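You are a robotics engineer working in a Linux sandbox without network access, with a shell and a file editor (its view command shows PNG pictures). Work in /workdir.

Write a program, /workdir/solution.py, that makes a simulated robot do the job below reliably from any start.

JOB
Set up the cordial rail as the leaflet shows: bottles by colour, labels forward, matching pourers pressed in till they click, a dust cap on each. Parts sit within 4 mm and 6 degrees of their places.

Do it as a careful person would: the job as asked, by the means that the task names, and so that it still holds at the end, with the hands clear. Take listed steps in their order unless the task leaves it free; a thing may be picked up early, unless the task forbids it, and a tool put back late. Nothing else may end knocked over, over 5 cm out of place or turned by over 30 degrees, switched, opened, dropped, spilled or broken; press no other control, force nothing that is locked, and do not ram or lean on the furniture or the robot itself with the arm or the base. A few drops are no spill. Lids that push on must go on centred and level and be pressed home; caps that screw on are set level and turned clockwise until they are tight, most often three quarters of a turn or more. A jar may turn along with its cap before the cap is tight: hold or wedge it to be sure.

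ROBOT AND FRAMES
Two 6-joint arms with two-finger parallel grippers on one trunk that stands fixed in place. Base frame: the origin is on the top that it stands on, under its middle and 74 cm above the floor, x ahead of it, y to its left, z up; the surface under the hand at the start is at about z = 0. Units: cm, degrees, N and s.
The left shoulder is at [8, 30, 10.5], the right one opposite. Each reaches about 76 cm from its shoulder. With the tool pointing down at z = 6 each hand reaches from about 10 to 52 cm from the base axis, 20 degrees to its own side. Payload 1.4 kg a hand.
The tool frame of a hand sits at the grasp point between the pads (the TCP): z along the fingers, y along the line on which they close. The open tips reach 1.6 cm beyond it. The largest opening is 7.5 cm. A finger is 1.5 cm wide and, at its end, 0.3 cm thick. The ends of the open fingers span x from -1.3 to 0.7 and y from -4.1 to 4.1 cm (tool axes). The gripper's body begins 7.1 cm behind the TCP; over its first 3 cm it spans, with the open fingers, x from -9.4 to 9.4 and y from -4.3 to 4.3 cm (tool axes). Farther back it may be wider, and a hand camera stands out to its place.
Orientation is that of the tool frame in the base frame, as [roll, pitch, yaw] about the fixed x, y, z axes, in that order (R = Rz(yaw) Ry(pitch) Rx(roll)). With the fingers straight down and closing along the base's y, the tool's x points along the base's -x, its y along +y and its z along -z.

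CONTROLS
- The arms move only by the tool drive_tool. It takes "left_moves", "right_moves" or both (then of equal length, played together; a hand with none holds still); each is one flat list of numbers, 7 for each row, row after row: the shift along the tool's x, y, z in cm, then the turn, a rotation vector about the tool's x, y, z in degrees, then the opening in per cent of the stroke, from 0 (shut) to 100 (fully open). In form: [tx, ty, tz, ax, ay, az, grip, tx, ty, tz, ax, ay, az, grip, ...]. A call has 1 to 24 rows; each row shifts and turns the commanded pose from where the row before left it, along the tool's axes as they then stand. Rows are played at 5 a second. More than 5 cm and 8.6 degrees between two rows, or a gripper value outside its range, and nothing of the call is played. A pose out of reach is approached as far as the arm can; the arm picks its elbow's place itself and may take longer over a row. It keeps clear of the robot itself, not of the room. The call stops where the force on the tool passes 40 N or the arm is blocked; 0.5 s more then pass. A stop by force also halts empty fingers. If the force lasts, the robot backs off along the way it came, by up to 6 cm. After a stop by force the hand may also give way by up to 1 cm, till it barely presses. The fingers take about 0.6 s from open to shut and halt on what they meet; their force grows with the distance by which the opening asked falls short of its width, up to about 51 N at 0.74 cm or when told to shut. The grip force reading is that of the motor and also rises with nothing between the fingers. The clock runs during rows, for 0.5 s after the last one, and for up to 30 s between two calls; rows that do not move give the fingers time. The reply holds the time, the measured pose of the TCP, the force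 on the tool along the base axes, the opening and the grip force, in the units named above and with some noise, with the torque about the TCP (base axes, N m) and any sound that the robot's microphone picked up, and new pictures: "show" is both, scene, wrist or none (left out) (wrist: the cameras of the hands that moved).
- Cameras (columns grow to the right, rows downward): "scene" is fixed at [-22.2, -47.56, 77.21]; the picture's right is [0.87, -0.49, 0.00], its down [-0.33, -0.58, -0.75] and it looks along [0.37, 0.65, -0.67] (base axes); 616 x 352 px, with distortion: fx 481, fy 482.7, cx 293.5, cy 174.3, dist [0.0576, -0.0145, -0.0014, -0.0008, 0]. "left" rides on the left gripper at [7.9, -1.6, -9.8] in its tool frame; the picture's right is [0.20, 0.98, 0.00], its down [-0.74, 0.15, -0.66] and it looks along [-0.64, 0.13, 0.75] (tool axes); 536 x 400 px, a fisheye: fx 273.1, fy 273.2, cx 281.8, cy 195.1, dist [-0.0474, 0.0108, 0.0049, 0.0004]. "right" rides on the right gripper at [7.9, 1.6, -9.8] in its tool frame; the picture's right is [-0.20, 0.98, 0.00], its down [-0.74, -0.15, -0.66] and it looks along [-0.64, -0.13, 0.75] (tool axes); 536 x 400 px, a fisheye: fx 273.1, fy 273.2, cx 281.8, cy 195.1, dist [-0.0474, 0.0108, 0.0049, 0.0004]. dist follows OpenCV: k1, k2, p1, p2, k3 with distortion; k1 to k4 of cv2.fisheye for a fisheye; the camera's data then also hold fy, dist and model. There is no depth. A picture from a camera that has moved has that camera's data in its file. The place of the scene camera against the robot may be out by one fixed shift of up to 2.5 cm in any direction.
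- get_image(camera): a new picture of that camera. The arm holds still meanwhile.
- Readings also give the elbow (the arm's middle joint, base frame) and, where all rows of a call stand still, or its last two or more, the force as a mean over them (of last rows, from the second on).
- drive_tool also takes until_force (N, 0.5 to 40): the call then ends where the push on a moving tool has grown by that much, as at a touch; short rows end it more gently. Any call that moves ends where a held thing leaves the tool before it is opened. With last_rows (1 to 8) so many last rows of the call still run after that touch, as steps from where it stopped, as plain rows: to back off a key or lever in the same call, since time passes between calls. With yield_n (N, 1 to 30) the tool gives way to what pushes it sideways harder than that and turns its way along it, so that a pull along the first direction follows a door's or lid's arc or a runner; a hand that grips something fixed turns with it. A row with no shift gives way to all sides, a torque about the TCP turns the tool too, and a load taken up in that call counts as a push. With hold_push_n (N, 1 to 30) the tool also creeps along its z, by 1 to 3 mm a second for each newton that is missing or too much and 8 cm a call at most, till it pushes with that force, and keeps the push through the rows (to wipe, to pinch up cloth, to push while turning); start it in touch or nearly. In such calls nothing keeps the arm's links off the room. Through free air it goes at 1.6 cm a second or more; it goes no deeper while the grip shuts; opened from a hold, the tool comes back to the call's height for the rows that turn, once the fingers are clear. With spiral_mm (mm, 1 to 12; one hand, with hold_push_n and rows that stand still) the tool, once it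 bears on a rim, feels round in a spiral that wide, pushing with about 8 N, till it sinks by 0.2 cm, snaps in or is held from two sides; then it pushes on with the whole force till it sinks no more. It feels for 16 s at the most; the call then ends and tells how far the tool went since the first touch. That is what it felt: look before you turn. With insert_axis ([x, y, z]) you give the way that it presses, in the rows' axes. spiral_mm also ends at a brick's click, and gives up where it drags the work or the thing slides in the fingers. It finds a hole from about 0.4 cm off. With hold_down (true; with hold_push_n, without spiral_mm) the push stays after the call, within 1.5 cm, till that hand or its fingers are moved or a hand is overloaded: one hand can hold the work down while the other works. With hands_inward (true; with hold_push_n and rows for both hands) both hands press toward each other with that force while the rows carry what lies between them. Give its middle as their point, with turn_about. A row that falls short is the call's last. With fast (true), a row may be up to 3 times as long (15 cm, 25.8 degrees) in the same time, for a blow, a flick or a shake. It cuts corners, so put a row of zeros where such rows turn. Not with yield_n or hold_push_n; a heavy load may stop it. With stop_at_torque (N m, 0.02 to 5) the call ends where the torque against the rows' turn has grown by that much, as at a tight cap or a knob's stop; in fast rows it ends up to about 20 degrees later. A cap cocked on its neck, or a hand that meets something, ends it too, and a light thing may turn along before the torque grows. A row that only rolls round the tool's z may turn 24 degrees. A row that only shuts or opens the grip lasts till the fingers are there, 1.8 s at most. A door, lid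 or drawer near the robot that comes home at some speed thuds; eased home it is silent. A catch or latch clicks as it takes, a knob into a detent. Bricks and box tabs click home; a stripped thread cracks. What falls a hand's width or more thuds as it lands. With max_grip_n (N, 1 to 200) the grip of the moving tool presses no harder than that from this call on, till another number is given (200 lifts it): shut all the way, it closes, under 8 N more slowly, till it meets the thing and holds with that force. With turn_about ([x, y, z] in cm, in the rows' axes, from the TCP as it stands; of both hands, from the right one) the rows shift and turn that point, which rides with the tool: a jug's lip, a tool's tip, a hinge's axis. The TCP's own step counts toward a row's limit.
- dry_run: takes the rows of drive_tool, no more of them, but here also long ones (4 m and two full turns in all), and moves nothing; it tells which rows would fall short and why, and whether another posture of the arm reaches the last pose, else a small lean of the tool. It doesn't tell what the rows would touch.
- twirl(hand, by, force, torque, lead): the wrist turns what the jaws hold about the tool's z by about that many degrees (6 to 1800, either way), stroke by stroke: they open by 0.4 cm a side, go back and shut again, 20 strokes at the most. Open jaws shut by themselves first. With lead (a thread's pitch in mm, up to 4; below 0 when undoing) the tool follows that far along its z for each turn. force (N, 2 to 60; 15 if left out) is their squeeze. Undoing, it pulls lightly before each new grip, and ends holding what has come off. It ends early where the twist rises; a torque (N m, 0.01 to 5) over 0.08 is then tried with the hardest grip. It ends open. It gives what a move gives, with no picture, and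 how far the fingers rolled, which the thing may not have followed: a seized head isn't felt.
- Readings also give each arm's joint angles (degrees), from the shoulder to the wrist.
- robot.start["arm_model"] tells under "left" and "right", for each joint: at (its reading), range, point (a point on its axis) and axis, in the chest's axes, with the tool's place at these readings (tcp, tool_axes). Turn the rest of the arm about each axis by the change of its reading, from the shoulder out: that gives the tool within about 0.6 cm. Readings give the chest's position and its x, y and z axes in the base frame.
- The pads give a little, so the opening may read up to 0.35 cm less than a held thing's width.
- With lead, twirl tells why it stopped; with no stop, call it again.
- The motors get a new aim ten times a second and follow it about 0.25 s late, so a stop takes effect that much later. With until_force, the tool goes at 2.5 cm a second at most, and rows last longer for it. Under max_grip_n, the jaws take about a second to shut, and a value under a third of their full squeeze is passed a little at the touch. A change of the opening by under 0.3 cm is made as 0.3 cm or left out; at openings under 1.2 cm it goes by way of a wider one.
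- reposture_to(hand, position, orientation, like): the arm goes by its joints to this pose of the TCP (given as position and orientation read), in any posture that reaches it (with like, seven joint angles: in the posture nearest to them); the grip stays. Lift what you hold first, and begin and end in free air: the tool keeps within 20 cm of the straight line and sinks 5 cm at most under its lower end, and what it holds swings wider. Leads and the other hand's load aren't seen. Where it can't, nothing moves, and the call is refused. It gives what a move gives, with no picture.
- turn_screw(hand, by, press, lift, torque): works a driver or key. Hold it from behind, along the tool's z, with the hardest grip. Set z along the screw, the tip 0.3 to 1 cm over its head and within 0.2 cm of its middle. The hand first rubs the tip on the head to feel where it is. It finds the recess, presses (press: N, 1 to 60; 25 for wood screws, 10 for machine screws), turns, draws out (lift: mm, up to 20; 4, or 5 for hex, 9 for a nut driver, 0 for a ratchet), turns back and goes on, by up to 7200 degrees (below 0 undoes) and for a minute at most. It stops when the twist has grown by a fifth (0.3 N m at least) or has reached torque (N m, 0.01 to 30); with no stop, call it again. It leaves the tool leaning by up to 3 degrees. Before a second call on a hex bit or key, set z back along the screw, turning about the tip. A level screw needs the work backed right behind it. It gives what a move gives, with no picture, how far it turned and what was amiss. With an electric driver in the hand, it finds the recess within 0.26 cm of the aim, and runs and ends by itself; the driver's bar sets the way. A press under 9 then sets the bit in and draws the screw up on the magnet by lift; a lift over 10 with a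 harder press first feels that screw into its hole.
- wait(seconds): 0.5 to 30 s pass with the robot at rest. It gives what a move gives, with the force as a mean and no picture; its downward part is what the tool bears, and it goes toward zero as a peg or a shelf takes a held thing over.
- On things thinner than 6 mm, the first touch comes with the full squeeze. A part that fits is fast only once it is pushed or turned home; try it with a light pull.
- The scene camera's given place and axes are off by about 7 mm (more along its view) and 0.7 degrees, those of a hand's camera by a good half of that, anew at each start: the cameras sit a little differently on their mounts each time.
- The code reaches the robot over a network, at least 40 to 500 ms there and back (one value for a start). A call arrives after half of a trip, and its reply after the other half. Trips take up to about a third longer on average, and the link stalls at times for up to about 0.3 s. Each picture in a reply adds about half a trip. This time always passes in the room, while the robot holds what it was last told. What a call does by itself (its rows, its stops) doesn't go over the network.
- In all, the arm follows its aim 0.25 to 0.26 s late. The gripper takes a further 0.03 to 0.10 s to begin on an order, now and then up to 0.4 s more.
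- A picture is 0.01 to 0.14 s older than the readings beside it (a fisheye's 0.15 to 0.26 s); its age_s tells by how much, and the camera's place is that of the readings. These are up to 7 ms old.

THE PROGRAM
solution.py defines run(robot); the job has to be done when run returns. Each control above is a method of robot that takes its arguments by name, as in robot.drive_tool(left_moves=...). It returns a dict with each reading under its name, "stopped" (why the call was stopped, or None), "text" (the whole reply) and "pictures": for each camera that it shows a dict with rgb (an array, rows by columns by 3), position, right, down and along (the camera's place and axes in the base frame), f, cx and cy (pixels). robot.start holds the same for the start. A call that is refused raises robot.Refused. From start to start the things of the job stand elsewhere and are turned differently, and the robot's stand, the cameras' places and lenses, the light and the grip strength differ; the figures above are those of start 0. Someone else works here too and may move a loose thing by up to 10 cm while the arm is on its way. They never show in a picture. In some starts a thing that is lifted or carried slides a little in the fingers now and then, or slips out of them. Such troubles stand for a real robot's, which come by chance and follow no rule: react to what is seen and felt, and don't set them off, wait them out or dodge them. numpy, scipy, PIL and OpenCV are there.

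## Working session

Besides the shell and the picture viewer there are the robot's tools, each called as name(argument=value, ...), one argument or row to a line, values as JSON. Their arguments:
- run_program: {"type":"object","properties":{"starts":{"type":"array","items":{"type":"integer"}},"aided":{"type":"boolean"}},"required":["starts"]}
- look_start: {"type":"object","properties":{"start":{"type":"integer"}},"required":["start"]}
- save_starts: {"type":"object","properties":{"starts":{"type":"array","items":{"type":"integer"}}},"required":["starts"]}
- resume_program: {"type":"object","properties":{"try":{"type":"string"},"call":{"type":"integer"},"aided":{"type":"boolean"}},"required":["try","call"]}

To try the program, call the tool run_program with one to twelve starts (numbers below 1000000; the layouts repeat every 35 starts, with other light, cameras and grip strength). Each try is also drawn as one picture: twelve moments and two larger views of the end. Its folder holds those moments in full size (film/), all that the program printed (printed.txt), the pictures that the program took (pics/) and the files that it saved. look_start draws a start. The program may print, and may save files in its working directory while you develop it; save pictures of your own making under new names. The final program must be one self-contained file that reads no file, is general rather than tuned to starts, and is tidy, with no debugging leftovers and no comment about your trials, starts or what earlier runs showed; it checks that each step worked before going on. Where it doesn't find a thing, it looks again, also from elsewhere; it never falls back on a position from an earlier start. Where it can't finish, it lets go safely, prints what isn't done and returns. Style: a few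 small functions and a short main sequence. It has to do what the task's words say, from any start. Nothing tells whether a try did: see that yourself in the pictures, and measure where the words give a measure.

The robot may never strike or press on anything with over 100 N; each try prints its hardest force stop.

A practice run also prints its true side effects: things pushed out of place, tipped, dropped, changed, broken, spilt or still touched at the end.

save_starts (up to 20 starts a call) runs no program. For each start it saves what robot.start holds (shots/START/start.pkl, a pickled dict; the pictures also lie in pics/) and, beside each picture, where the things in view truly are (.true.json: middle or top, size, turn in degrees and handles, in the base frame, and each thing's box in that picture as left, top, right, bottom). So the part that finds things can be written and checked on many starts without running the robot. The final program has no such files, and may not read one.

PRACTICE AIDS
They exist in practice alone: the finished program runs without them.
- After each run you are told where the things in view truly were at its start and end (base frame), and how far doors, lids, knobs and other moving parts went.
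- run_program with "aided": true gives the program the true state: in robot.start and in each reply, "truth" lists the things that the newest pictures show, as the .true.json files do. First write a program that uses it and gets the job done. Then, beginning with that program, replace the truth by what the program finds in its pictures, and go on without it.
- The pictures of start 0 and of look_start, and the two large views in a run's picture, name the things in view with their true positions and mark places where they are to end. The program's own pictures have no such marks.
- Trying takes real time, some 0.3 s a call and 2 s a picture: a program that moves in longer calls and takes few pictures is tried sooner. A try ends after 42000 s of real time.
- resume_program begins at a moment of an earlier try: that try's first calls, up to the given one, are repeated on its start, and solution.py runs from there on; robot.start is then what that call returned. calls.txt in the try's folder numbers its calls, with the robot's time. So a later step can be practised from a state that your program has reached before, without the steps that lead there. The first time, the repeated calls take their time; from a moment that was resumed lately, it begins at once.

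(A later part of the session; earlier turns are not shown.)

```bash
cd /workdir && cat p/c_view.py p/d_see.py
```

```text
# ---------------------------------------------------------------- pictures and self-calibration

FINGERTIPS = np.array([(0.48, -3.96, 1.6), (0.48, 3.96, 1.6)])
FINGER = np.array([(0.4, 0, 1.6), (0.4, 0.25, 1.6), (-0.55, 0, 1.6), (-2.9, 0, -1.5), (-9, 0.3, -6.6),
                   (0.9, 0.3, -7), (0.8, 2.5, -4.7), (0.9, 2.6, -7)])
SPREADS = np.array([0.35, 0.35, 0.35, 3, 2, 2] + [0.4] * 3 + [0.3] * 3 + [3] * 3)
PLAY = np.array([0.18, 0.15, 0.08, 0.12, 0.18, 0.2])


def sample(image, pixels):
    """Values of an image at pixels; zero outside it."""
    flat = np.nan_to_num(pixels, nan=-9).reshape(-1, 2).astype(np.float32)
    rows = np.pad(flat, ((0, 256 - len(flat) % 256), (0, 0))).reshape(-1, 256, 2)
    values = cv2.remap(image, rows, None, cv2.INTER_LINEAR).reshape(-1, *image.shape[2:])
    return values[:len(flat)].reshape(pixels.shape[:-1] + image.shape[2:]).astype(np.float32)


def open_pixels(arm, gap):
    """Marks the pixels of a hand's camera that neither the hand nor the rim of the lens covers."""
    mask = np.zeros(arm.lens["rgb"].shape[:2], np.uint8)
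    cv2.circle(mask, (round(arm.lens["cx"]), round(arm.lens["cy"])), round(1.03 * arm.lens["f"]), 1, -1)
    parts = [(FINGER + (0, gap / 2, 0)) * (1, side, 1) for side in (-1, 1)]
    for corners in parts + [np.array(list(product((-9.4, 0.5), (-5, 5), (-6.3, -14))))]:
        points = np.vstack([np.linspace(a, b, 5) for a, b in combinations(corners, 2)])
        cv2.fillConvexPoly(mask, cv2.convexHull(project(arm.lens, apply(inv(arm.mount), points)).round().astype(np.int32)), 0)
    return cv2.erode(mask, np.ones((7, 7), np.uint8))


class View:
    """A picture of a hand's camera and the posture that it was taken in."""

    def __init__(self, arm, rgb):
        self.arm, self.rgb, self.bent, self.gap = arm, rgb, arm.bent, arm.gap
        self.features = None
        self.place(np.zeros(6))

    def place(self, play):
        self.play = play
        self.tool = links(self.arm.base, self.bent + self.arm.offsets + play)[-1]
        self.pose = self.tool @ self.arm.mount
        self.eye = self.pose[:3, 3]
        self.open = open_pixels(self.arm, self.gap)

    def pixels(self, points):
        return project(self.arm.lens, (points - self.eye) @ self.pose[:3, :3])

    def sees(self, points, solids=(), pixels=None):
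        seen = sample(self.open, self.pixels(points) if pixels is None else pixels) > 0
        for solid in solids:
            seen &= ~solid.hides(points, self.eye)
        return seen


def find_fingertips(views):
    """The pixels of the two open fingertips: the ends of what stays dark in all pictures of one hand."""
    warmth = np.sort([view.rgb @ np.float32([1.2, 0, -0.5]) for view in views], 0)[-5:].mean(0)
    fine = cv2.resize(warmth[110:260, 150:410].clip(0, 255).astype(np.uint8), None, fx=4, fy=4, interpolation=cv2.INTER_CUBIC)
    tips = []
    for left in (0, 520):
        half = fine[:, left:left + 520]
        _, dark = cv2.threshold(half, 0, 1, cv2.THRESH_BINARY_INV | cv2.THRESH_OTSU)
        _, labels, stats, _ = cv2.connectedComponentsWithStats(dark)
        rows, columns = np.nonzero(labels == 1 + stats[1:, cv2.CC_STAT_AREA].argmax())
        end = rows < rows.min() + 6
        tips.append((150 + (left + columns[end].mean() - 1.5) / 4, 110 + (rows[end].mean() - 5) / 4))
    return np.array(tips)


def features(view):
    if view.features is None:
        sift = cv2.SIFT_create(contrastThreshold=0.02, enable_precise_upscale=True)
        spots, marks = sift.detectAndCompute(cv2.cvtColor(view.rgb, cv2.COLOR_RGB2GRAY), cv2.erode(view.open, np.ones((9, 9))))
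        marks = np.zeros((0, 128), np.float32) if marks is None else unit(np.sqrt(marks))
        view.features = sight_lines(view.arm.lens, np.reshape([spot.pt for spot in spots], (-1, 2))), marks
    return view.features


def matches(views):
    """Rows of two pictures' numbers and the sight lines on which they see the same spot."""
    rows = []
    for i, j in combinations(range(len(views)), 2):
        (lines_i, marks_i), (lines_j, marks_j) = features(views[i]), features(views[j])
        if min(len(marks_i), len(marks_j)) < 10:
            continue
        unlike = 1 - marks_i @ marks_j.T
        partner, nearest = unlike.argmin(1), np.partition(unlike, 1, 1)
        sure = (nearest[:, 0] < 0.5 * nearest[:, 1]) & (unlike.argmin(0)[partner] == np.arange(len(partner)))
        pairs = np.c_[lines_i, lines_j[partner]][sure & (norm(lines_i - lines_j[partner], axis=1) > 0.01)]
        if len(pairs) >= 10:
            rows.append(np.c_[np.tile((i, j), (len(pairs), 1)), pairs][::len(pairs) // 60 + 1])
    return np.vstack(rows)


def slopes(function, values):
    """The value of a function and its derivatives by the last axis of its argument."""
    value = function(values)
    return value, np.stack([(function(values + step) - value) / 1e-4 for step in np.eye(values.shape[-1]) * 1e-4], -1)


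def camera_poses(views, errors):
    """Where the cameras stood, given joint offsets, mount errors and a base shift for each picture."""
    bases = np.array([BASES[view.arm.name] for view in views]) + errors[:, 12:]
    tools = links(bases.T, np.array([view.bent for view in views]) + errors[:, :6])[-1]
    return tools @ np.array([MOUNTS[view.arm.name] for view in views]) @ nudge(errors[:, 6:12])


def sight_misses(views, pairs, errors):
    """By how many pixels matching sight lines miss each other; errors are given for each picture as first and as second."""
    first, second = (camera_poses(views, part)[pairs[:, k].astype(int)] for k, part in enumerate(np.hsplit(errors, 2)))
    a, b = np.einsum("nij,nj->ni", first[:, :3, :3], pairs[:, 2:5]), np.einsum("nij,nj->ni", second[:, :3, :3], pairs[:, 5:])
    apart = first[:, :3, 3] - second[:, :3, 3]
    across_a, across_b = np.cross(apart, a), np.cross(apart, b)
    return views[0].arm.lens["f"] * (across_a * b).sum(1) / np.sqrt((across_a ** 2 + across_b ** 2).sum(1) + 1e-3)


def doubts(arm, errors):
    """How badly errors suit their usual sizes, the fingertips' pixels and the first readings, which are right."""
    tips = project(arm.lens, apply(inv(MOUNTS[arm.name] @ nudge(errors[6:12])), FINGERTIPS)) - arm.tip_pixels
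    first = links(BASES[arm.name] + errors[12:], arm.first_bent + errors[:6])[-1][:3, 3] - arm.first_position
    return np.r_[errors / SPREADS, tips.ravel() / 0.8, first / 0.25]


def calibrate(arms, views, pairs=None):
    """Fits the errors of the arms, and the play of their joints in each picture, so that matching sight lines meet."""
    pairs, owners = matches(views) if pairs is None else pairs, np.array([arms.index(view.arm) for view in views])
    count = len(arms) * len(SPREADS)
    spread = sparse.hstack([sparse.kron(np.eye(len(arms))[owners], np.eye(len(SPREADS))),
                            sparse.kron(np.eye(len(views)), np.eye(len(SPREADS), 6))]).tocsr()
    columns = (pairs[:, :2, None].astype(int) * len(SPREADS) + np.arange(len(SPREADS))).ravel()
    rows = np.repeat(np.arange(len(pairs)), 2 * len(SPREADS))
    values, play = np.r_[np.ravel([arm.errors for arm in arms]), np.zeros(6 * len(views))], np.tile(PLAY, len(views))
    for tolerance in (30, 15, 8, 5, 3, 2, 1.5, 1, 1, 1):
        miss, slope = slopes(lambda errors: sight_misses(views, pairs, errors), np.tile((spread @ values).reshape(len(views), -1), 2))
        slope = sparse.csr_matrix((slope.ravel(), (rows, columns)), (len(pairs), spread.shape[0])) @ spread
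        doubt, steep = zip(*(slopes(partial(doubts, arm), arm.errors) for arm in arms), (values[count:] / play, np.diag(1 / play)))
        steep, weighed = sparse.block_diag(steep), slope.T.multiply((tolerance / (tolerance ** 2 + miss ** 2)) ** 2)
        values -= np.linalg.solve((weighed @ slope + steep.T @ steep).toarray(), weighed @ miss + steep.T @ np.concatenate(doubt))
        for arm, errors in zip(arms, np.split(values[:count], len(arms))):
            arm.set_errors(errors.copy())
    for view, play in zip(views, values[count:].reshape(-1, 6)):
        view.place(play)
    return miss


# ---------------------------------------------------------------- shapes, colours and outlines

COLOURS = ("red", "yellow", "green", "purple")
HUES = (6, -84, -154, 68)
PAINT, DARK, WOOD, METAL, LIGHT, CORDIAL = 0, 4, 5, 6, 7, 8
CONTRASTS = np.array([255] * 7 + [60] + [22] * 4)

# Along a thing's z, from its lower end: cylinders (start, end, radius) that fill it, and profiles (z, radius) of one tint.
BULK = {"bottle": ((0, 10.8, 2.6), (10.8, 12.6, 2.1), (12.6, 16.5, 1.4)),
        "pourer": ((0, 2, 0.88), (2, 3, 1.45), (3, 7.6, 0.5)),
        "cap": ((0, 5.2, 0.9),)}
LOOKS = {"bottle": ((PAINT, ((13.95, 1.36), (15.45, 1.36))), (CORDIAL, ((0.8, 0), (0.8, 2.22), (10.3, 2.22), (10.8, 2.05), (10.8, 0)))),
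         "pourer": ((PAINT, ((2, 0), (2, 1.45), (3, 1.45), (3, 0))), (DARK, ((0, 0), (0, 0.72), (0.4, 0.83), (2.3, 0.83)))),
         "cap": ((DARK, ((0, 0), (0, 0.9), (4.9, 0.9), (5.2, 0.6), (5.2, 0))),)}
LABEL_RADIUS, LABEL_HALF, LABEL_HEIGHTS = 2.63, 68.5, np.linspace(4, 7.8, 12)
BOXES = {"rail": [(shift(z=1.75), (3.2, 15.95, 1.75)), (shift(z=0.25), (3.2, 18.2, 0.25)), (shift(48), (10, 150, 150))],
         "holder": [(shift(5.25, 0, 1.5), (5.75, 6, 1.5)), (shift(z=0.4), (11, 6, 0.4))],
         "leaflet": [(turn(Y, 31) @ shift(2, 0, 15.5), (2.3, 22, 16)), (shift(15, 0, 8), (6, 22, 8))]}
POCKETS, POCKET_HALF, POCKET_FLOOR, RAIL_HEIGHT = (12.75, 4.25, -4.25, -12.75), 2.9, 0.5, 3.5
TAGS = shift(-3.25, np.array(POCKETS), 1.9) @ turn(Y, -90)
HOLES, BLOCK_HEIGHT, PLATE_HEIGHT = tuple(product((2.5, 8.0), (-3, 3))), 3.0, 0.8


@dataclass(eq=False)
class Thing:
    kind: str
    pose: np.ndarray
    colour: int = DARK
    since: int = 0
    moves: int = 0
    lost: bool = False
    tags: tuple = ()

    @property
    def name(self):
        return self.kind if self.colour == DARK else f"{COLOURS[self.colour]} {self.kind}"

    @property
    def middle(self):
        return apply(self.pose, (0, 0, BULK[self.kind][-1][1] / 2 if self.kind in BULK else 3))[0]

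    @property
    def upright(self):
        return self.pose[Z, Z] > 0.9

    def balls(self):
        return np.array([(0, 0, z, radius) for low, high, radius in BULK[self.kind]
                         for z in np.linspace(max(low, 0.7 * radius), max(high - 0.7 * radius, low), int((high - low) / radius) + 1)])

    def solids(self):
        if self.kind in BOXES:
            return [Solid(self.pose @ pose, half) for pose, half in BOXES[self.kind]]
        return [Solid(self.pose @ shift(z=(low + high) / 2), (0, 0, (high - low) / 2), radius)
                for low, high, radius in BULK[self.kind]]


def ramp(values, zero, one):
    return np.clip((values - zero) / (one - zero), 0, 1)


def ring(radius, z=0.0, angles=np.arange(7.5, 360, 15)):
    return np.stack(np.broadcast_arrays(radius * np.cos(np.radians(angles)), radius * np.sin(np.radians(angles)), z), -1)


def table_colour(views):
    """The colour of the bare table in front of the robot, as one camera sees it."""
    points = np.stack(grid(np.arange(5.0, 35), np.arange(-25.0, 25), [0.0]), -1)
    seen = np.vstack([sample(view.rgb, view.pixels(points))[sample(view.open, view.pixels(points)) > 0] for view in views]) + 8
    unclipped = seen[seen.max(1) <= max(255, np.percentile(seen.max(1), 50))]
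    return np.float32(np.median(unclipped / unclipped[:, 1:2], 0) * np.median(seen[:, 1]))


@lru_cache(maxsize=48)
def tints(view):
    """For each pixel, from 0 to 255: how much it is like each paint, dark, wood, metal, light and each cordial."""
    light = np.log((cv2.GaussianBlur(np.float32(view.rgb), (0, 0), 0.6) + 8) / view.arm.table_colour)
    warm, blue = light[..., 0] - light[..., 1], light[..., 2] - light[..., 1]
    strength, hue, brightest = np.hypot(warm, blue), angle_of(blue, warm), light.max(-1)
    dark, pale = ramp(brightest, -0.6, -0.95), ramp(strength, 0.42, 0.3)
    maps = [ramp(strength, 0.22, 0.42) * ramp(np.abs(wrap(hue - own)), 26, 16) for own in HUES]
    maps += [dark * pale, ramp(-blue, 0.02, 0.08) * pale * (1 - dark), ramp(blue, 0.05, 0.11) * pale * (1 - dark), view.rgb[..., 2] / 255]
    maps += [ramp(strength * np.cos(np.radians(hue - own)) - 0.25 * brightest, -0.5, 1.6) for own in HUES]
    return np.dstack([np.uint8(255 * one) for one in maps])


def evidence(views, points, solids=()):
    """The tints at points in space, from 0 to 1, as a mean over the pictures; near and steep views count most."""
    total, weights = 0.0, 1e-7
    for view in views:
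        pixels, sight = view.pixels(points), view.eye - points
        weight = view.sees(points, solids, pixels) * (np.abs(unit(sight)[..., Z]) + 0.3) ** 2 / (sight ** 2).sum(-1)
        total, weights = total + sample(tints(view), pixels) * np.float32(weight[..., None]), weights + weight
    return total / weights[..., None] / 255


def lathe_outline(profile, eye):
    """Points round what an eye sees of a turned surface, and directions that keep it on the left."""
    facing, angles, profile = angle_of(eye[Y], eye[X]), np.arange(-172.5, 180, 15), np.array(profile, float)
    rises, flares = np.diff(profile, axis=0).T
    grazing = (profile[:-1, 1] + flares * (eye[Z] - profile[:-1, 0]) / (rises + 1e-9)) / norm(eye[:2])
    halves = np.r_[0, np.degrees(np.arccos(grazing.clip(-1, 1))), 0]
    points, ways = [], []
    for (z, radius), below, above in zip(profile, halves, halves[1:]):
        rim = angles[((np.abs(angles) < below) != (np.abs(angles) < above)) & (radius > 0)] + facing
        points.append(ring(radius, z, rim))
        ways.append(ring(np.sign(above - below), 0, rim + 90))
    for (low, high, half), side in product(zip(profile, profile[1:], halves[1:]), (-1, 1)):
        start, end = (ring(radius, z, facing + side * half) for z, radius in (low, high))
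        count = min(14, round(norm(end - start) / 0.3)) * (0 < half < 180)
        points.append(np.linspace(start, end, 2 * count + 1)[1::2])
        ways.append(np.tile(side * unit(end - start), (count, 1)))
    return np.vstack(points), np.vstack(ways)


def frame_outline(pose, half_x, half_y):
    """Points round a rectangle, and directions that keep it on the left."""
    sides = turn(Z, np.arange(0, 360, 90))
    points = np.vstack(apply(sides, [(1, y, 0) for y in np.linspace(-0.7, 0.7, 5)])) * (half_x, half_y, 0)
    return apply(pose, points), np.repeat((pose @ sides)[:, :3, Y], 5, 0)


def rail_outline(rail):
    parts = [(*frame_outline(pose, 0.8, 2), colour) for pose, colour in zip(TAGS, rail.tags)]
    for y, (half, side) in product(POCKETS, ((POCKET_HALF, -1), (POCKET_HALF + 0.3, 1))):
        points, ways = frame_outline(shift(0, y, RAIL_HEIGHT), half, half)
        parts.append((points, side * ways, LIGHT))
    return parts


def outline(thing, eye):
    """Points on the edges of a thing in its own frame, the edges' directions and the tint on their left."""
    eye = apply(inv(thing.pose), eye)[0]
    parts = [(*lathe_outline(profile, eye), tint if tint == DARK else tint + thing.colour) for tint, profile in LOOKS.get(thing.kind, ())]
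    if thing.kind == "rail":
        parts = rail_outline(thing)
    elif thing.kind == "holder":
        parts = [(ring(0.97, BLOCK_HEIGHT) + (x, y, 0), np.cross(ring(1), UP), LIGHT) for x, y in HOLES]
    elif thing.kind == "bottle":
        parts += [(ring(LABEL_RADIUS, LABEL_HEIGHTS, side * LABEL_HALF), np.tile(side * UP, (len(LABEL_HEIGHTS), 1)), LIGHT)
                  for side in (-1, 1) if abs(wrap(angle_of(eye[Y], eye[X]) - side * LABEL_HALF)) < 50]
    points, ways, tint = zip(*parts)
    points, ways, tint = np.vstack(points), np.vstack(ways), np.repeat(tint, [len(part) for part in points])
    under_collar = (thing.kind == "pourer") & rod(2.15 * UP, 2.85 * UP, 1.35).hides(points, eye)
    under_label = (tint >= CORDIAL) & (np.abs(angle_of(points[:, Y], points[:, X])) < LABEL_HALF + 38) & (np.abs(points[:, Z] - 5.7) < 3.8)
    shown = ~under_collar & ~under_label
    return points[shown], ways[shown], tint[shown]


def find_label(bottle, views, solids):
    """Turns a bottle about its axis so that its x is the middle of the side where a coloured stripe tops pale paper."""
    angles, votes = np.arange(0, 360, 3), 0
    points = apply(bottle.pose, ring(LABEL_RADIUS, np.r_[8.5, 8.9, 9.3, LABEL_HEIGHTS][:, None], angles))
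    for view in views:
        sight = view.eye - points[0]
        square = ramp((unit(sight @ bottle.pose[:3, :2]) * ring(1, 0, angles)[:, :2]).sum(-1), 0.4, 0.7)
        coloured = sample(tints(view), view.pixels(points))[..., CORDIAL + bottle.colour]
        striped = ramp(coloured[:3].max(0) - np.median(coloured[3:], 0), 25, 50) - 0.5
        votes = votes + striped * square * view.sees(points[[0, 10]], solids).all(0) / (sight ** 2).sum(-1)
    off = np.abs(wrap(angles[:, None] - angles))
    scores = (ramp(off, LABEL_HALF + 4, LABEL_HALF - 4) - off / 3000) @ votes
    bottle.pose = bottle.pose @ turn(Z, angles[(scores - off[0] * np.abs(votes).max() / 50).argmax()])


def edges(thing, view, solids, reach):
    """Seeks a thing's edges within a reach in cm: its points, their normals, the pixels found and how many were in sight."""
    points, ways, tint = outline(thing, view.eye)
    places = apply(thing.pose, points)
    pixels = view.pixels(places)
    along = unit(view.pixels(apply(thing.pose, points + 0.01 * ways)) - pixels)
    normals = along @ [[0, 1], [-1, 0]]
    span = np.ceil(np.clip(reach * view.arm.lens["f"] / norm(places.mean(0) - view.eye), 2, 25))
    steps = np.arange(-span - 2, span + 2.1, 0.5)
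    lines = pixels[:, None] + steps[:, None] * normals[:, None] + np.multiply.outer((-1, 0, 1), along[:, None])
    visible = view.sees(places, solids, pixels) & (sample(view.open, pixels + 2 * normals) > 0)
    own = sample(tints(view), lines).mean(0)[np.arange(len(points)), :, tint] / CONTRASTS[tint, None]
    rgb, steps, drop = sample(view.rgb, lines).mean(0), steps[4:-4], (own[:, :-8] - own[:, 8:]).clip(0, 1)
    change = norm(rgb[:, 3:-5] - rgb[:, 5:-3], axis=-1)
    score = (change == cv2.dilate(change, np.ones((1, 3)))) * drop * change / (change + 8)
    best = (score * (1 - 0.5 * np.abs(steps) / span)).argmax(1)
    peak = change ** 4 * (np.abs(np.arange(len(steps)) - best[:, None]) <= 2) + 1e-9
    offset = peak @ steps / peak.sum(1)
    found = visible & (score[np.arange(len(best)), best] > 0.22) & (np.abs(steps[best]) < span)
    return points[found], normals[found], (pixels + offset[:, None] * normals)[found], visible.sum()


def fit(thing, views, spread, solids=(), frame=None, reaches=(0.8, 0.4, 0.2, 0.12)):
    """Moves a thing onto its edges in the pictures, the last of which counts as exact; tells what share each shows.

    The spread is how far it may well shift and turn along the axes of a frame, by default the world's at its middle.
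    """
    start = thing.pose
    frame = shift(*thing.middle) if frame is None else frame
    values = np.zeros(6 + 2 * len(views))
    slack = np.array([0.5 + 35 / norm(view.eye - frame[:3, 3]) for view in views[:-1]] + [0.2])[:, None]

    def residuals(values):
        thing.pose = frame @ nudge(values[:6] * spread) @ inv(frame) @ start
        miss = np.concatenate([((view.pixels(apply(thing.pose, points)) + slip - pixels) * normals).sum(1)
                               for view, slip, (points, normals, pixels, _) in zip(views, values[6:].reshape(-1, 2) * slack, found)])
        miss /= 0.4 + 4 * reach
        return np.r_[1.5 * miss / (1 + miss ** 2) ** 0.35, values]

    for reach in reaches:
        found = [edges(thing, view, solids, reach) for view in views]
        values = least_squares(residuals, values, max_nfev=8, ftol=1e-3).x
        residuals(values)
    return np.array([len(points) / (visible + 4) for points, _, _, visible in found])
```

```bash
cd /workdir && cat p/e_find.py p/f_move.py
```

```text
# ---------------------------------------------------------------- finding things

CELL, TABLE_HALF = 0.4, (42, 59)
FLAT, LYING = np.array([1.5, 1.5, 0.15, 0.01, 0.01, 5]), np.array([1.5, 1.5, 0.2, 4, 4, 15])


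class Plan:
    """What the pictures show on level planes over a part of the table."""

    def __init__(self, views, middle=(32.0, 0.0), reach=(60, 88)):
        self.views, self.layers = views, {}
        self.cells = np.stack(np.meshgrid(*(np.arange(m - r, m + r, CELL) for m, r in zip(middle, reach)), [0.0], indexing="ij"), -1)[:, :, 0]

    def layer(self, z):
        if z not in self.layers:
            self.layers[z] = evidence(self.views, self.cells + z * UP).astype(np.float32)
        return self.layers[z]

    def match(self, pattern, yaw):
        """How well a pattern suits each cell; it lists weights, tints and sets of points at one height."""
        score = 0
        for weight, tint, points in pattern:
            cells = np.round(apply(turn(Z, yaw), points)[:, :2] / CELL).astype(int)
            size = np.abs(cells).max()
            kernel = np.zeros((2 * size + 1,) * 2, np.float32)
            np.add.at(kernel, tuple(cells.T + size), weight / len(cells))
            score = score + cv2.filter2D(self.layer(points[0][Z])[..., tint], -1, kernel)
        return score

    def places(self, pattern, count, yaws=(0,)):
        """The poses on the table that suit a pattern best."""
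        scores = np.array([self.match(pattern, yaw) for yaw in yaws])
        best = scores.max(0)
        peaks = np.argwhere((best == cv2.dilate(best, np.ones((7, 7)))) & (best > 0.08))
        peaks = sorted(map(tuple, peaks), key=lambda cell: -best[cell])[:count]
        return [shift(*self.cells[cell]) @ turn(Z, yaws[scores[(slice(None), *cell)].argmax()]) for cell in peaks]


def patch(xs, ys, z):
    return np.stack(grid(xs, ys, [z]), -1)


def nearest_views(views, point, solids=(), count=5):
    """The pictures that show a point from nearest, the nearest last."""
    showing = [view for view in views if view.sees(point, solids)]
    return sorted(showing, key=lambda view: -norm(view.eye - point))[-count:]


def best_fitting(kind, poses, views, spread):
    rated = []
    for thing in (Thing(kind, pose) for pose in poses):
        if near := nearest_views(views, thing.pose[:3, 3], count=7):
            rated.append((fit(thing, near, spread, frame=thing.pose).mean(), thing))
    if not rated:
        raise Setback(f"the {kind} was not found")
    return max(rated, key=lambda pair: pair[0])[1]


def find_rail(plan):
    """The rail, with its x pointing away from the robot."""
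    along = np.arange(-15.5, 16, 0.5)
    pattern = [(1, METAL, patch(np.arange(-2.5, 3, 0.5), along, 3.5)), (-0.7, METAL, patch((-5, -4.2, 4.2, 5), along, 3.5)),
               (-0.3, METAL, patch(np.arange(-3, 3.1, 0.5), (-20, -19, 19, 20), 3.5))]
    pose = plan.places(pattern, 1, np.arange(-90, 90, 2))[0]
    rail = best_fitting("rail", pose @ shift(y=np.arange(-3, 3.1, 1)), plan.views, FLAT)
    shown = evidence(plan.views, apply(rail.pose @ TAGS, patch((-0.5, 0, 0.5), (-1, 0, 1), 0))).mean(1)
    rail.tags = max(permutations(range(len(COLOURS))), key=lambda order: shown[range(len(TAGS)), order].sum())
    return rail


def find_holder(plan):
    """The holder, with its x pointing from the plate to the block."""
    holes, around = (np.vstack([ring(radius, 3.0) + (x, y, 0) for x, y in HOLES]) for radius in (0.5, 2.2))
    pattern = [(-1.5, LIGHT, holes), (1.5, LIGHT, around), (0.3, WOOD, around),
               (0.3, WOOD, patch(np.arange(-10.0, -2), np.arange(-5.0, 6), 0.9)), (-0.6, WOOD, patch(np.arange(-11.0, 12), (-8, 8), 0.9))]
    return best_fitting("holder", plan.places(pattern, 1, np.arange(0, 360, 4)), plan.views, FLAT)


def spots(views, pairs):
    """The points in space where matching sight lines meet."""
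    first, second = (np.array([view.pose for view in views])[pairs[:, k].astype(int)] for k in (0, 1))
    a, b = np.einsum("nij,nj->ni", first[:, :3, :3], pairs[:, 2:5]), np.einsum("nij,nj->ni", second[:, :3, :3], pairs[:, 5:])
    apart, normal = second[:, :3, 3] - first[:, :3, 3], np.cross(a, b)
    depth = (np.cross(apart, b) * normal).sum(1) / ((normal ** 2).sum(1) + 1e-9)
    sure = (depth > 5) & (norm(normal, axis=1) > 0.15) & (np.abs((apart * unit(normal)).sum(1)) < 0.2)
    return (first[:, :3, 3] + depth[:, None] * a)[sure]


def find_leaflet(rail, points):
    """The middle of the leaflet's front edge: its print lies on a plane that leans back, somewhere behind the rail."""
    points = points[(points[:, Z] > 1) & (points[:, Z] < 27) & (norm(apply(inv(rail.pose), points)[:, :2] - (22, 0), axis=1) < 40)]
    back, yaw = grid(np.arange(6, 30, 0.4), np.arange(-24, 25))
    poses = rail.pose @ shift(back) @ turn(Z, yaw)
    local = apply(inv(poses), points[::len(points) // 600 + 1])
    on_face = np.abs(local[..., X] - 0.6 * local[..., Z]) < 0.7
    best = on_face.sum(1).argmax()
    return Thing("leaflet", poses[best] @ shift(y=np.percentile(local[best, on_face[best], Y], (1, 99)).mean()))


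def robot_solids():
    mast = [rod((0, 0, 0), (0, 0, 5), 4.8), rod((0, 0, 0), (0, 0, 13), 3.8), rod((0.5, 0, 11), (-15.8, 0, 56), 3)]
    return mast + [solid for x, y, _ in BASES.values()
                   for solid in (Solid(shift(x, y, 0.3), (3.8, 10.2, 0.6)), rod((x, y, 0), (x, y, 14), 4.5))]


def likeness(thing, views, solids):
    """How well the pictures show a thing's tints just inside its outline and not just outside: 1 at best."""
    scores = []
    for view in views:
        points, ways, tint = outline(thing, view.eye)
        places = apply(thing.pose, points)
        outward = unit(np.cross(ways @ thing.pose[:3, :3].T, view.eye - places))
        inside, outside = (sample(tints(view), view.pixels(places + step * outward))[np.arange(len(tint)), tint % CORDIAL] / 255 for step in (-0.35, 0.4))
        scores.append((inside * (1 - outside))[view.sees(places, solids) & (tint != LIGHT)])
    scores = np.concatenate(scores)
    return scores.sum() / (len(scores) + 15)


def guesses(plan, kind, colour):
    """Poses in which a thing of this kind may be resting."""
    def blob(z, inner, outer, weight=1.0):
        return [(weight, colour, ring(inner, z)), (-weight, colour, ring(outer, z))]

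    def rod_at(z, xs, half, tint):
        return [(1, tint, patch(xs, (-half / 2, 0, half / 2), z)), (-1, tint, patch(xs, (-half - 0.8, half + 0.8), z))]

    if kind == "bottle":
        return plan.places(blob(3.5, 1, 4) + blob(9.5, 1, 4) + blob(14.4, 0.6, 3), 4)
    if kind == "pourer":
        lying = blob(1.5, 0.4, 2.4, 2) + rod_at(1.5, (-2, -1.6, -1.2), 0.8, DARK)
        return ([pose @ shift(z=1.0) for pose in plan.places(blob(3.5, 0.9, 2.4), 2)]
                + [pose @ turn(Z, yaw) @ shift(-2.5, 0, 1.45) @ turn(Y, 90)
                   for pose in plan.places(lying, 3, np.arange(0, 360, 10)) for yaw in (-25, 0, 25)])
    lying = rod_at(0.9, np.arange(-2.0, 2.1, 0.4), 0.9, DARK) + [(-0.4, DARK, patch((-3.6, 3.6), (0,), 0.9))]
    return (plan.places(blob(1.5, 0.3, 1.8) + blob(3.0, 0.3, 1.8) + blob(4.7, 0.3, 1.8), 12)
            + [pose @ shift(-2.6, 0, 0.9) @ turn(Y, 90) for pose in plan.places(lying, 8, np.arange(0, 180, 10))])


def rested(thing, fixtures):
    """The thing, raised onto the holder if it is over it."""
    x, y, _ = apply(inv(fixtures["holder"].pose), thing.middle)[0]
    if abs(x) < 11 and abs(y) < 6 and not (thing.kind == "pourer" and thing.upright):
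        thing.pose = shift(z=BLOCK_HEIGHT if x > -0.5 else PLATE_HEIGHT) @ thing.pose
    return thing


def on_table(rail, point, margin=0.0):
    return (np.abs(apply(inv(rail.pose), point)[0, :2]) + margin < TABLE_HALF).all()


def overlaps(thing, solids):
    axis = apply(thing.pose, np.outer(np.linspace(0.3, 0.8, 4) * BULK[thing.kind][-1][1], UP))
    return any(solid.distance(axis).min() < (0.4 if thing.kind == "cap" else 0) for solid in solids)


def find_things(plan, kind, colour, count, fixtures, solids):
    """Up to so many things of a kind and colour that stand clear of the known solids, the surest first."""
    rated = []
    for pose in guesses(plan, kind, colour):
        thing = rested(Thing(kind, pose, colour), fixtures)
        views = nearest_views(plan.views, thing.middle, solids, 6)
        if views and on_table(fixtures["rail"], thing.middle):
            if kind == "bottle":
                find_label(thing, views, solids)
            fit(thing, views, FLAT if thing.upright else LYING, solids)
            rated.append((likeness(thing, views, solids), thing))
    found = []
    for score, thing in sorted(rated, key=lambda pair: -pair[0]):
        if score > 0.2 and not overlaps(thing, solids + [solid for other in found for solid in other.solids()]):
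            found.append(thing)
    return found[:count]


# ---------------------------------------------------------------- keeping clear

PARKED = np.array([35.0, -50, 116, -6, 0, 0])
# Where the robot will not let a hand come, to keep clear of its own body.
KEEP_OUT = [rod((0, 0, 0), (0, 0, 5), 5.8)] + [Solid(shift(x, y), half, radius) for x, y, _ in BASES.values()
                                               for half, radius in (((3.8, 10.2, 7.6), 1.6), ((0, 0, 16), 6.8))]


class Bench:
    """The arms and all that is known about the table."""

    def __init__(self, robot):
        self.arms = [Arm(robot, name, self) for name in BASES]
        self.views, self.fixtures, self.things = [], {}, []

    def solids(self, *ignored):
        return robot_solids() + [solid for thing in (*self.fixtures.values(), *self.things)
                                 if thing not in ignored for solid in thing.solids()]


def obstacles(arm, *ignored):
    other, = (one for one in arm.bench.arms if one is not arm)
    points = [frame[:3, 3] for frame in links(other.base, other.joints)]
    limbs = [rod(points[1], points[2], 6), rod(points[2], points[3], 7), rod(points[3], points[6], 9)]
    return KEEP_OUT + limbs + arm.bench.solids(arm.held, *ignored)


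def clearance(arm, joints, solids, gap, thing=None, in_hand=None):
    """For each posture, the least room between the arm, with a thing in its hand, and the solids or the table."""
    frames, balls = links(arm.base, joints), body_balls(arm.name, gap)
    parts = [(frames[index], own) for index, own in balls.items()] + ([(frames[6] @ in_hand, thing.balls())] if thing else [])
    room = np.full(len(joints), 10.0)
    for frame, own in parts if len(joints) else ():
        middle = own[:, :3].mean(0)
        middles, span = apply(frame, middle)[:, 0], (norm(own[:, :3] - middle, axis=1) + own[:, 3]).max()
        centres = apply(frame, own[:, :3])
        room = np.minimum(room, (centres[..., Z] - own[:, 3]).min(1))
        for solid in solids:
            near = solid.distance(middles) - span < room
            if near.any():
                room[near] = np.minimum(room[near], (solid.distance(centres[near]) - own[:, 3]).min(1))
    return room


def waypoints(arm, ends, count):
    """Random postures about the way between two, with the hand tilted much as it is on that way."""
    noise = RANDOM.normal(size=(count, 6)) * RANDOM.uniform(3, 35, (count, 1)) * (0.8, 1, 1, 0.5, 0.3, 0.4)
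    noise[:, 3] -= noise[:, 1] + noise[:, 2]
    nodes = ends[0] + RANDOM.uniform(-0.4, 1.4, (count, 1)).clip(0, 1) * (ends[1] - ends[0]) + noise
    return nodes.clip(LOWEST + arm.offsets + 4, HIGHEST + arm.offsets - 4)


def route(arm, goal):
    """Postures that lead to a goal with as much room as can be had, and keep a held bottle about upright."""
    ends, solids = np.array([arm.joints, goal]), obstacles(arm)

    def room(joints):
        free = clearance(arm, joints, solids, arm.gap, arm.held, arm.in_hand)
        free[arm.leeway(joints) < min(0, arm.leeway(ends).min())] = -9
        if arm.held and arm.held.kind == "bottle":
            upright = (links(arm.base, np.vstack([ends, joints]))[-1] @ arm.in_hand)[:, Z, Z]
            free[upright[2:] < upright[:2].min() - 0.08] = -9
        return free

    def margin(joints):
        free, near_ends = room(joints), (end_room - 0.25 + 0.2 * cdist(joints * LEVERS, ends * LEVERS)).min(1)
        return np.where(free < near_ends, free, np.inf)

    end_room, nodes = room(ends), waypoints(arm, ends, 600)
    node_margins = margin(nodes)
    for least in (5, 3.5, 2.2, 1.2):
        path = shortest_path(np.vstack([ends, nodes[node_margins > least][:90]]),
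                             lambda a, b: margin(refined((a, b), 1.0)).min() > least)
        if path is not None:
            return path
    raise Setback(f"the {arm.name} arm finds no free way")


def shortest_path(nodes, is_free):
    """The way from the first node to the second; only the edges that it would take are checked."""
    lengths, checked = cdist(nodes * LEVERS, nodes * LEVERS) + 4, set()
    for _ in range(300):
        before = dijkstra(lengths, indices=1, return_predecessors=True)[1]
        if before[0] < 0:
            break
        path = [0]
        while path[-1] != 1:
            path.append(before[path[-1]])
        for edge in sorted(set(zip(path, path[1:])) - checked, key=min):
            if not is_free(*nodes[list(edge)]):
                lengths[edge] = lengths[edge[::-1]] = 0
                break
            checked.add(edge)
        else:
            return nodes[path[1:]]
    return None


def mirrored(arm, joints):
    side = np.sign(arm.base[Y])
    return np.multiply(joints, (side, 1, 1, 1, side, side))


def park(arm):
    if np.abs(arm.joints - mirrored(arm, PARKED)).max() > 10:
        arm.follow(route(arm, mirrored(arm, PARKED)))


def travel(arm, joints):
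    for other in arm.bench.arms:
        if other is not arm:
            park(other)
    arm.follow(route(arm, joints), pace=2.5 if arm.held else 3.5)
    arm.take_command()


def look(arm):
    view = View(arm, arm.robot.get_image(camera=arm.name)["pictures"][arm.name]["rgb"])
    arm.bench.views.append(view)
    return view


def viewpoint(arm, point, solids, shunned):
    """The cost of the best posture for a look at a point, and that posture; the eye keeps off the shunned places."""
    def drawn(low, high):
        return RANDOM.uniform(low, high, 3000)

    distance, slant = drawn(17, 40), drawn(25, 70)
    cameras = (shift(*point) @ turn(Z, drawn(0, 360)) @ turn(Y, 180 - slant) @ shift(z=-distance)
               @ turn(Z, drawn(-30, 210)) @ turn(X, drawn(-25, -10)) @ turn(Y, drawn(-15, 15)))
    joints, eyes = joints_for(arm.base, cameras @ inv(arm.mount)), cameras[:, :3, 3]
    cost = distance + 0.08 * norm((joints - arm.joints) * LEVERS, axis=1) + sum(25 - norm(eyes - eye, axis=1).clip(0, 25) for eye in shunned)
    usable = (arm.leeway(joints) > 4) & ~np.any([solid.hides(eyes, point) for solid in solids], 0)
    best = np.argsort(np.where(usable, cost, np.inf))[:min(usable.sum(), 300)]
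    best = best[clearance(arm, joints[best], obstacles(arm), STROKE, arm.held, arm.in_hand) > 4]
    return (cost[best[0]], joints[best[0]]) if len(best) else (np.inf, None)


def look_at(arms, point, ignored=(), shunned=()):
    options = [(*viewpoint(arm, point, arm.bench.solids(*ignored), shunned), arm) for arm in arms]
    _, joints, arm = min(options, key=lambda option: option[0])
    if joints is None:
        raise Setback("a place cannot be looked at")
    travel(arm, joints)
    return look(arm)
```

```bash
cd /workdir && cat p/g_choose.py p/h_handle.py p/i_main.py
```

```text
# ---------------------------------------------------------------- choosing a grasp

LEANS, SPINS = np.arange(-130, 131, 10), np.arange(0, 360, 10)


@dataclass
class Grip:
    """How a thing is held: a height on its axis meets a point (x, z) of the pads."""
    height: float
    pad: tuple
    width: float
    opening: float
    force: float = 40.0
    least_lean: float = 0.0
    cost: float = 0.0

    def holds(self):
        """Poses of the tool in the thing's frame, by their lean off its axis and their spin about it."""
        return turn(Z, SPINS) @ shift(z=self.height) @ turn(Y, 180 - LEANS)[:, None] @ shift(-self.pad[0], 0, -self.pad[1])


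GRIPS = {"bottle": (Grip(8.8, (-0.3, 0.5), width=5.2, opening=7.0, least_lean=30),
                    Grip(14.8, (-0.3, 0.3), width=2.65, opening=4.6, cost=2.5)),
         "pourer": (Grip(4.3, (-0.15, 0.8), width=0.9, opening=2.6),
                    Grip(4.3, (-0.15, 0.8), width=0.9, opening=1.8, cost=1),
                    Grip(6.2, (-0.15, 0.9), width=0.7, opening=1.7, cost=2.5)),
         "cap": (Grip(3.7, (-0.15, 1.05), width=1.7, opening=3.6, force=4),
                 Grip(4.2, (-0.15, 1.05), width=1.7, opening=2.7, force=4, cost=1.2))}
ON_COLLAR = Grip(3.4, (0.25, 1.6), width=1.5, opening=3.0)
LIFTS = {"bottle": shift(z=4.6), "pourer": shift(z=4.0), "cap": shift(z=5.8)}
BACK, BOTTLE_WEIGHT, PRESS_FORCE = shift(z=-5), 3.4, 33


@dataclass(eq=False)
class Place:
    """Where a thing is let go: in or on a seat whose rim it passes so far above, or else on the table."""
    offset: np.ndarray
    seat: Thing = None
    entry: float = 0.0

    @property
    def pose(self):
        return level(self.seat.pose @ self.offset) if self.seat else self.offset


@dataclass
class Move:
    cost: float
    arm: Arm
    thing: Thing
    grip: Grip
    hold: np.ndarray
    place: Place = None


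def awkwardness(arm, thing, grip, tools):
    """How bad each pose of the tool is for taking a thing up or setting it down; infinite if it can't be done."""
    stages = tools, tools @ BACK, tools if grip is ON_COLLAR else LIFTS[thing.kind] @ tools
    there, back, above = (joints_for(arm.base, stage) for stage in stages)
    leeway = np.min([arm.leeway(joints) for joints in (there, back, above)], 0)
    room = np.where((leeway > 2) & (np.abs(tools[..., Z, Y]) < 0.52) & (np.abs(there - back).max(-1) < 40), 9.0, -9)
    solids = KEEP_OUT + arm.bench.solids(thing)
    for joints, gap, spare in ((there, grip.opening, 0), (0.65 * there + 0.35 * back, grip.opening, 0),
                               (back, grip.opening, 0.4), (above, grip.width, 0.4)):
        free = room > -0.25
        room[free] = np.minimum(room[free], clearance(arm, joints[free], solids, gap) - spare)
    cost = 1.2 / (room + 0.4) + 6 / leeway + 4 * tools[..., Z, Y] ** 2 + (there[..., 4] / 70) ** 2 + (there[..., 5] / 150) ** 2
    return np.where(room > -0.25, cost, np.inf)


def hold_costs(bench, thing, pose):
    """The cost of holding a thing at a pose, by arm, grip, lean and spin."""
    lean_costs = ((np.abs(LEANS) - 30) / (40 if thing.kind == "bottle" else 80)) ** 2
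    return np.array([[awkwardness(arm, thing, grip, pose @ grip.holds())
                      + np.where(np.abs(LEANS) < grip.least_lean, np.inf, lean_costs + grip.cost / 2)[:, None]
                      for grip in GRIPS[thing.kind]] for arm in bench.arms])


def label_costs(thing, spins):
    """The cost of setting a thing down turned away from where its label belongs."""
    return (thing.kind == "bottle") * (wrap(spins) != 0) * (3 + np.abs(wrap(spins)) / 40) * (1 + thing.moves)


def spare_places(bench, thing, count):
    """Free places on the table: a bottle stands there, a pourer lies and a cap does either."""
    radius, places, solids = max(part[2] for part in BULK[thing.kind]), [], KEEP_OUT + bench.solids(thing)
    for x, y, yaw, chance in RANDOM.uniform((8, -70, 0, 0), (55, 70, 360, 1), (1500, 4)):
        point = np.array([x, y, 1])
        if on_table(bench.fixtures["rail"], point, 8) and all(solid.distance(point) > 6.5 for solid in solids):
            standing = thing.kind == "bottle" or (thing.kind == "cap" and chance < 0.5)
            places.append(Place(shift(x, y) @ turn(Z, yaw) @ (np.eye(4) if standing else shift(-3, 0, radius) @ turn(Y, 90))))
        if len(places) == count:
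            break
    return places


def cheapest(bench, thing, costs, place):
    arm, grip, lean, spin = np.unravel_index(costs.argmin(), costs.shape)
    return Move(costs.min(), bench.arms[arm], thing, GRIPS[thing.kind][grip], GRIPS[thing.kind][grip].holds()[lean, spin], place)


def plan_move(bench, thing, place, detours=0):
    """The next move of a thing: to its place, or to the best of so many spare ones where it can be taken anew."""
    take, give = hold_costs(bench, thing, thing.pose), hold_costs(bench, thing, place.pose)
    give[:, :, (LEANS < 0) | (LEANS > 110)] = np.inf
    label_unseen = (thing.kind == "bottle") * (np.abs(np.abs(wrap(SPINS + 180)) - LABEL_HALF) > 45)
    onward = label_unseen + (give[..., None, :] + label_costs(thing, SPINS - SPINS[:, None])).min(-1)
    moves = [cheapest(bench, thing, take + onward, place)]
    for spare in spare_places(bench, thing, detours) if detours and moves[0].cost > take.min() + 7 else ():
        rest = hold_costs(bench, thing, spare.pose)
        moves.append(cheapest(bench, thing, take + rest + (rest + onward).min() + 4 + 3 * thing.moves, spare))
    return min(moves, key=lambda move: move.cost)


def plan_press(bench, pourer):
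    """The arm and hold that press on a pourer's collar with the least strain on the wrist."""
    tools, costs = level(pourer.pose) @ ON_COLLAR.holds(), []
    for arm in bench.arms:
        joints = joints_for(arm.base, tools)
        strain = np.nan_to_num(spring(joints - arm.offsets, -PRESS_FORCE))
        costs.append(awkwardness(arm, pourer, ON_COLLAR, tools) + ((strain / 10) ** 4).sum(-1) + (2 - arm.leeway(joints + strain)).clip(0))
    arm, lean, spin = np.unravel_index(np.argmin(costs), np.shape(costs))
    return Move(np.min(costs), bench.arms[arm], pourer, ON_COLLAR, ON_COLLAR.holds()[lean, spin])


# ---------------------------------------------------------------- taking, giving and pressing

PROBES = ((0, 0), (0, -0.3), (0, 0.3), (0.25, 0), (-0.25, 0), (0, -0.6), (0, 0.6))
IN_HAND, LOOSE = np.array([0.4, 0.05, 0.4, 1, 3, 1]), np.array([1, 1, 0.5, 3, 3, 5])


def refit(thing, view, spread=None):
    """Measures a resting thing anew, as the hand that took the picture sees it."""
    bench = view.arm.bench
    solids = bench.solids(thing)
    views = nearest_views([other for other in bench.views[thing.since:] if other is not view], thing.middle, solids, 4) + [view]
    if thing.kind == "bottle":
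        find_label(thing, views, solids)
    shares = fit(thing, views, (FLAT if thing.upright else LYING) if spread is None else spread, solids)
    note("refit", thing, view, shares, likeness(thing, [view], solids))


def refit_held(arm, view):
    solids = arm.bench.solids(arm.held)
    if arm.held.kind == "bottle":
        find_label(arm.held, [view], solids)
        fit(arm.held, [view], (0.3, 0.3, 0.3, 1, 1, 8), solids, arm.held.pose @ shift(z=8))
    shares = fit(arm.held, [view], IN_HAND, solids, arm.tool)
    arm.in_hand = inv(arm.tool) @ arm.held.pose
    note("held", arm.held, view, shares, likeness(arm.held, [view], solids))


def reach_for(arm, thing, grip, hold, spread=None):
    """Brings the open fingers round a thing, measuring it twice on the way."""
    planned, point = (level(thing.pose) if thing.upright else thing.pose) @ hold, apply(thing.pose, grip.height * UP)[0]

    def tool():
        return shift(*apply(thing.pose, grip.height * UP)[0] - point) @ planned

    arm.grip(grip.opening)
    travel(arm, arm.solve(tool() @ BACK))
    refit(thing, look(arm), spread)
    arm.settle(tool() @ BACK, 0.2)
    arm.slide(tool() @ shift(z=-1))
    refit(thing, look(arm), spread)
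    for step in arm.line_to(tool(), 0.4):
        arm.correct(step)
    arm.settle(tool(), tries=4)


def pick(arm, thing, hold):
    grip = GRIPS[thing.kind]
    reach_for(arm, thing, grip, hold)
    arm.grip(0, grip.force)
    note("gripped", thing, None, arm.gap)
    thing.since = len(arm.bench.views)
    if abs(arm.gap - grip.width) > 0.5:
        raise Setback(f"the {thing.name} is not between the fingers")
    in_hand = inv(arm.tool) @ thing.pose
    arm.held, arm.in_hand = thing, shift(y=-apply(in_hand, grip.height * UP)[0, Y]) @ in_hand
    arm.bear(grip.weight)
    arm.slide(shift(z=grip.lift) @ arm.tool)
    note("load", None, None, arm.lead - arm.heading * FRICTION, spring(arm.motors, 1))
    refit_held(arm, look(arm))


def measure(arm, place):
    view = look(arm)
    refit_held(arm, view)
    if place.seat:
        refit(place.seat, view)


def lower(arm, place, aside):
    """Lines the held thing up over its place, so much aside, and lets it down; tells whether it got there."""
    def over(height):
        return shift(z=height) @ place.pose @ aside @ inv(arm.in_hand)

    for height, tolerance in ((place.entry + 0.9, 0.2), (place.entry + 0.35, 0.08)):
        measure(arm, place)
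        for step in arm.line_to(over(height), 0.5):
            arm.correct(step)
        arm.settle(over(height), tolerance)
    note("down", arm.held, look(arm), (arm.held.pose - place.pose)[:3, 3], arm.lead)
    for step in arm.line_to(over(0), 0.35):
        arm.correct(step)
        if (arm.tool - step)[Z, 3] > 0.7:
            break
    measure(arm, place)
    note("down", arm.held, None, (arm.held.pose - place.pose)[:3, 3], arm.lead)
    return (arm.held.pose - place.pose)[Z, 3] < 0.55 and norm((arm.held.pose - place.pose)[:2, 3]) < 0.9


def put(arm, place):
    thing, grip = arm.held, GRIPS[arm.held.kind]
    costs = awkwardness(arm, thing, grip, place.pose @ turn(Z, SPINS) @ inv(arm.in_hand)) + label_costs(thing, SPINS)
    if np.isinf(costs).all():
        raise Setback(f"the {thing.name} cannot be set down as it is held")
    spun = turn(Z, SPINS[costs.argmin()])
    travel(arm, arm.solve(shift(z=grip.lift) @ place.pose @ spun @ inv(arm.in_hand)))
    sight = level(inv(arm.in_hand) @ arm.mount)
    for across, along in PROBES:
        if lower(arm, place, spun @ sight @ shift(across, along) @ inv(sight)):
            return
        arm.slide(shift(z=max(0.5, place.entry + 1.2 - (thing.pose - place.pose)[Z, 3])) @ arm.tool)
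    raise Setback(f"the {thing.name} does not go in")


def let_go(arm, thing, grip):
    arm.bear(0)
    arm.held = None
    arm.grip(grip.opening)
    thing.since = len(arm.bench.views)
    refit(thing, look(arm), LOOSE)
    arm.slide(arm.tool @ BACK)
    refit(thing, look(arm), LOOSE)


def press(bench, pourer):
    arm, hold = plan_press(bench, pourer)
    grip = GRIPS["collar"]
    reach_for(arm, pourer, grip, hold, LOOSE)
    arm.grip(1.5)
    for step in arm.line_to(shift(z=-0.5) @ arm.tool, 0.3):
        arm.correct(step)
    start = arm.tool
    for force in (1, 2, *range(3, PRESS_FORCE + 1, 3)):
        clicked = arm.bear(-force)
        note("press", pourer, look(arm) if force % 9 == 0 or clicked else None, force, clicked, (arm.tool - start)[:3, 3], arm.aim - arm.motors)
        if clicked:
            break
    let_go(arm, pourer, grip)


# ---------------------------------------------------------------- the job

SURVEY = (((-40, 103, 80, 0, -15), (95, 60, 25, -10, -45, -75)),
          ((-27, 100, 78, 25, -105), (-35, 10, 55, 100, 135)),
          ((-22, 92, 70, -28, 108), (75, 30, -15, -60)))


def rise(arm):
    """Lifts the hand straight up over all that may stand on the table, tilting it outward as far as it must."""
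    start, swing, path = arm.tool, turn(Z, arm.joints[0]), []
    for z in np.arange(start[Z, 3] + 1, 27):
        tools = swing @ turn(Y, -np.arange(60.0)) @ inv(swing) @ start
        tools[:, :3, 3] = *start[:2, 3], z
        joints = joints_for(arm.base, tools)
        path.append(joints[arm.leeway(joints).clip(None, 3).argmax()])
    arm.follow(path, pace=2.0)
    arm.follow([np.r_[arm.joints[0], -30, 80, 60, 0, 0], mirrored(arm, PARKED)])
    arm.take_command()


def survey(bench):
    for arm in bench.arms:
        rise(arm)
    for arm in bench.arms:
        views = []
        for posture, swings in SURVEY:
            for swing in swings:
                arm.follow([mirrored(arm, (swing, *posture))], pace=4.0)
                views.append(look(arm))
        arm.follow([mirrored(arm, PARKED)], pace=4.0)
        arm.tip_pixels = find_fingertips(views)


def take_stock(bench):
    pairs = matches(bench.views)
    calibrate(bench.arms, bench.views, pairs)
    for arm in bench.arms:
        arm.table_colour = table_colour([view for view in bench.views if view.arm is arm])
    plan = Plan(list(bench.views))
    rail = find_rail(plan)
    bench.fixtures = {"rail": rail, "holder": find_holder(plan), "leaflet": find_leaflet(rail, spots(bench.views, pairs))}
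    for kind, colour in [*product(("bottle", "pourer"), range(4)), ("cap", DARK)]:
        bench.things += find_things(plan, kind, colour, 4 if kind == "cap" else 1, bench.fixtures, bench.solids())
```

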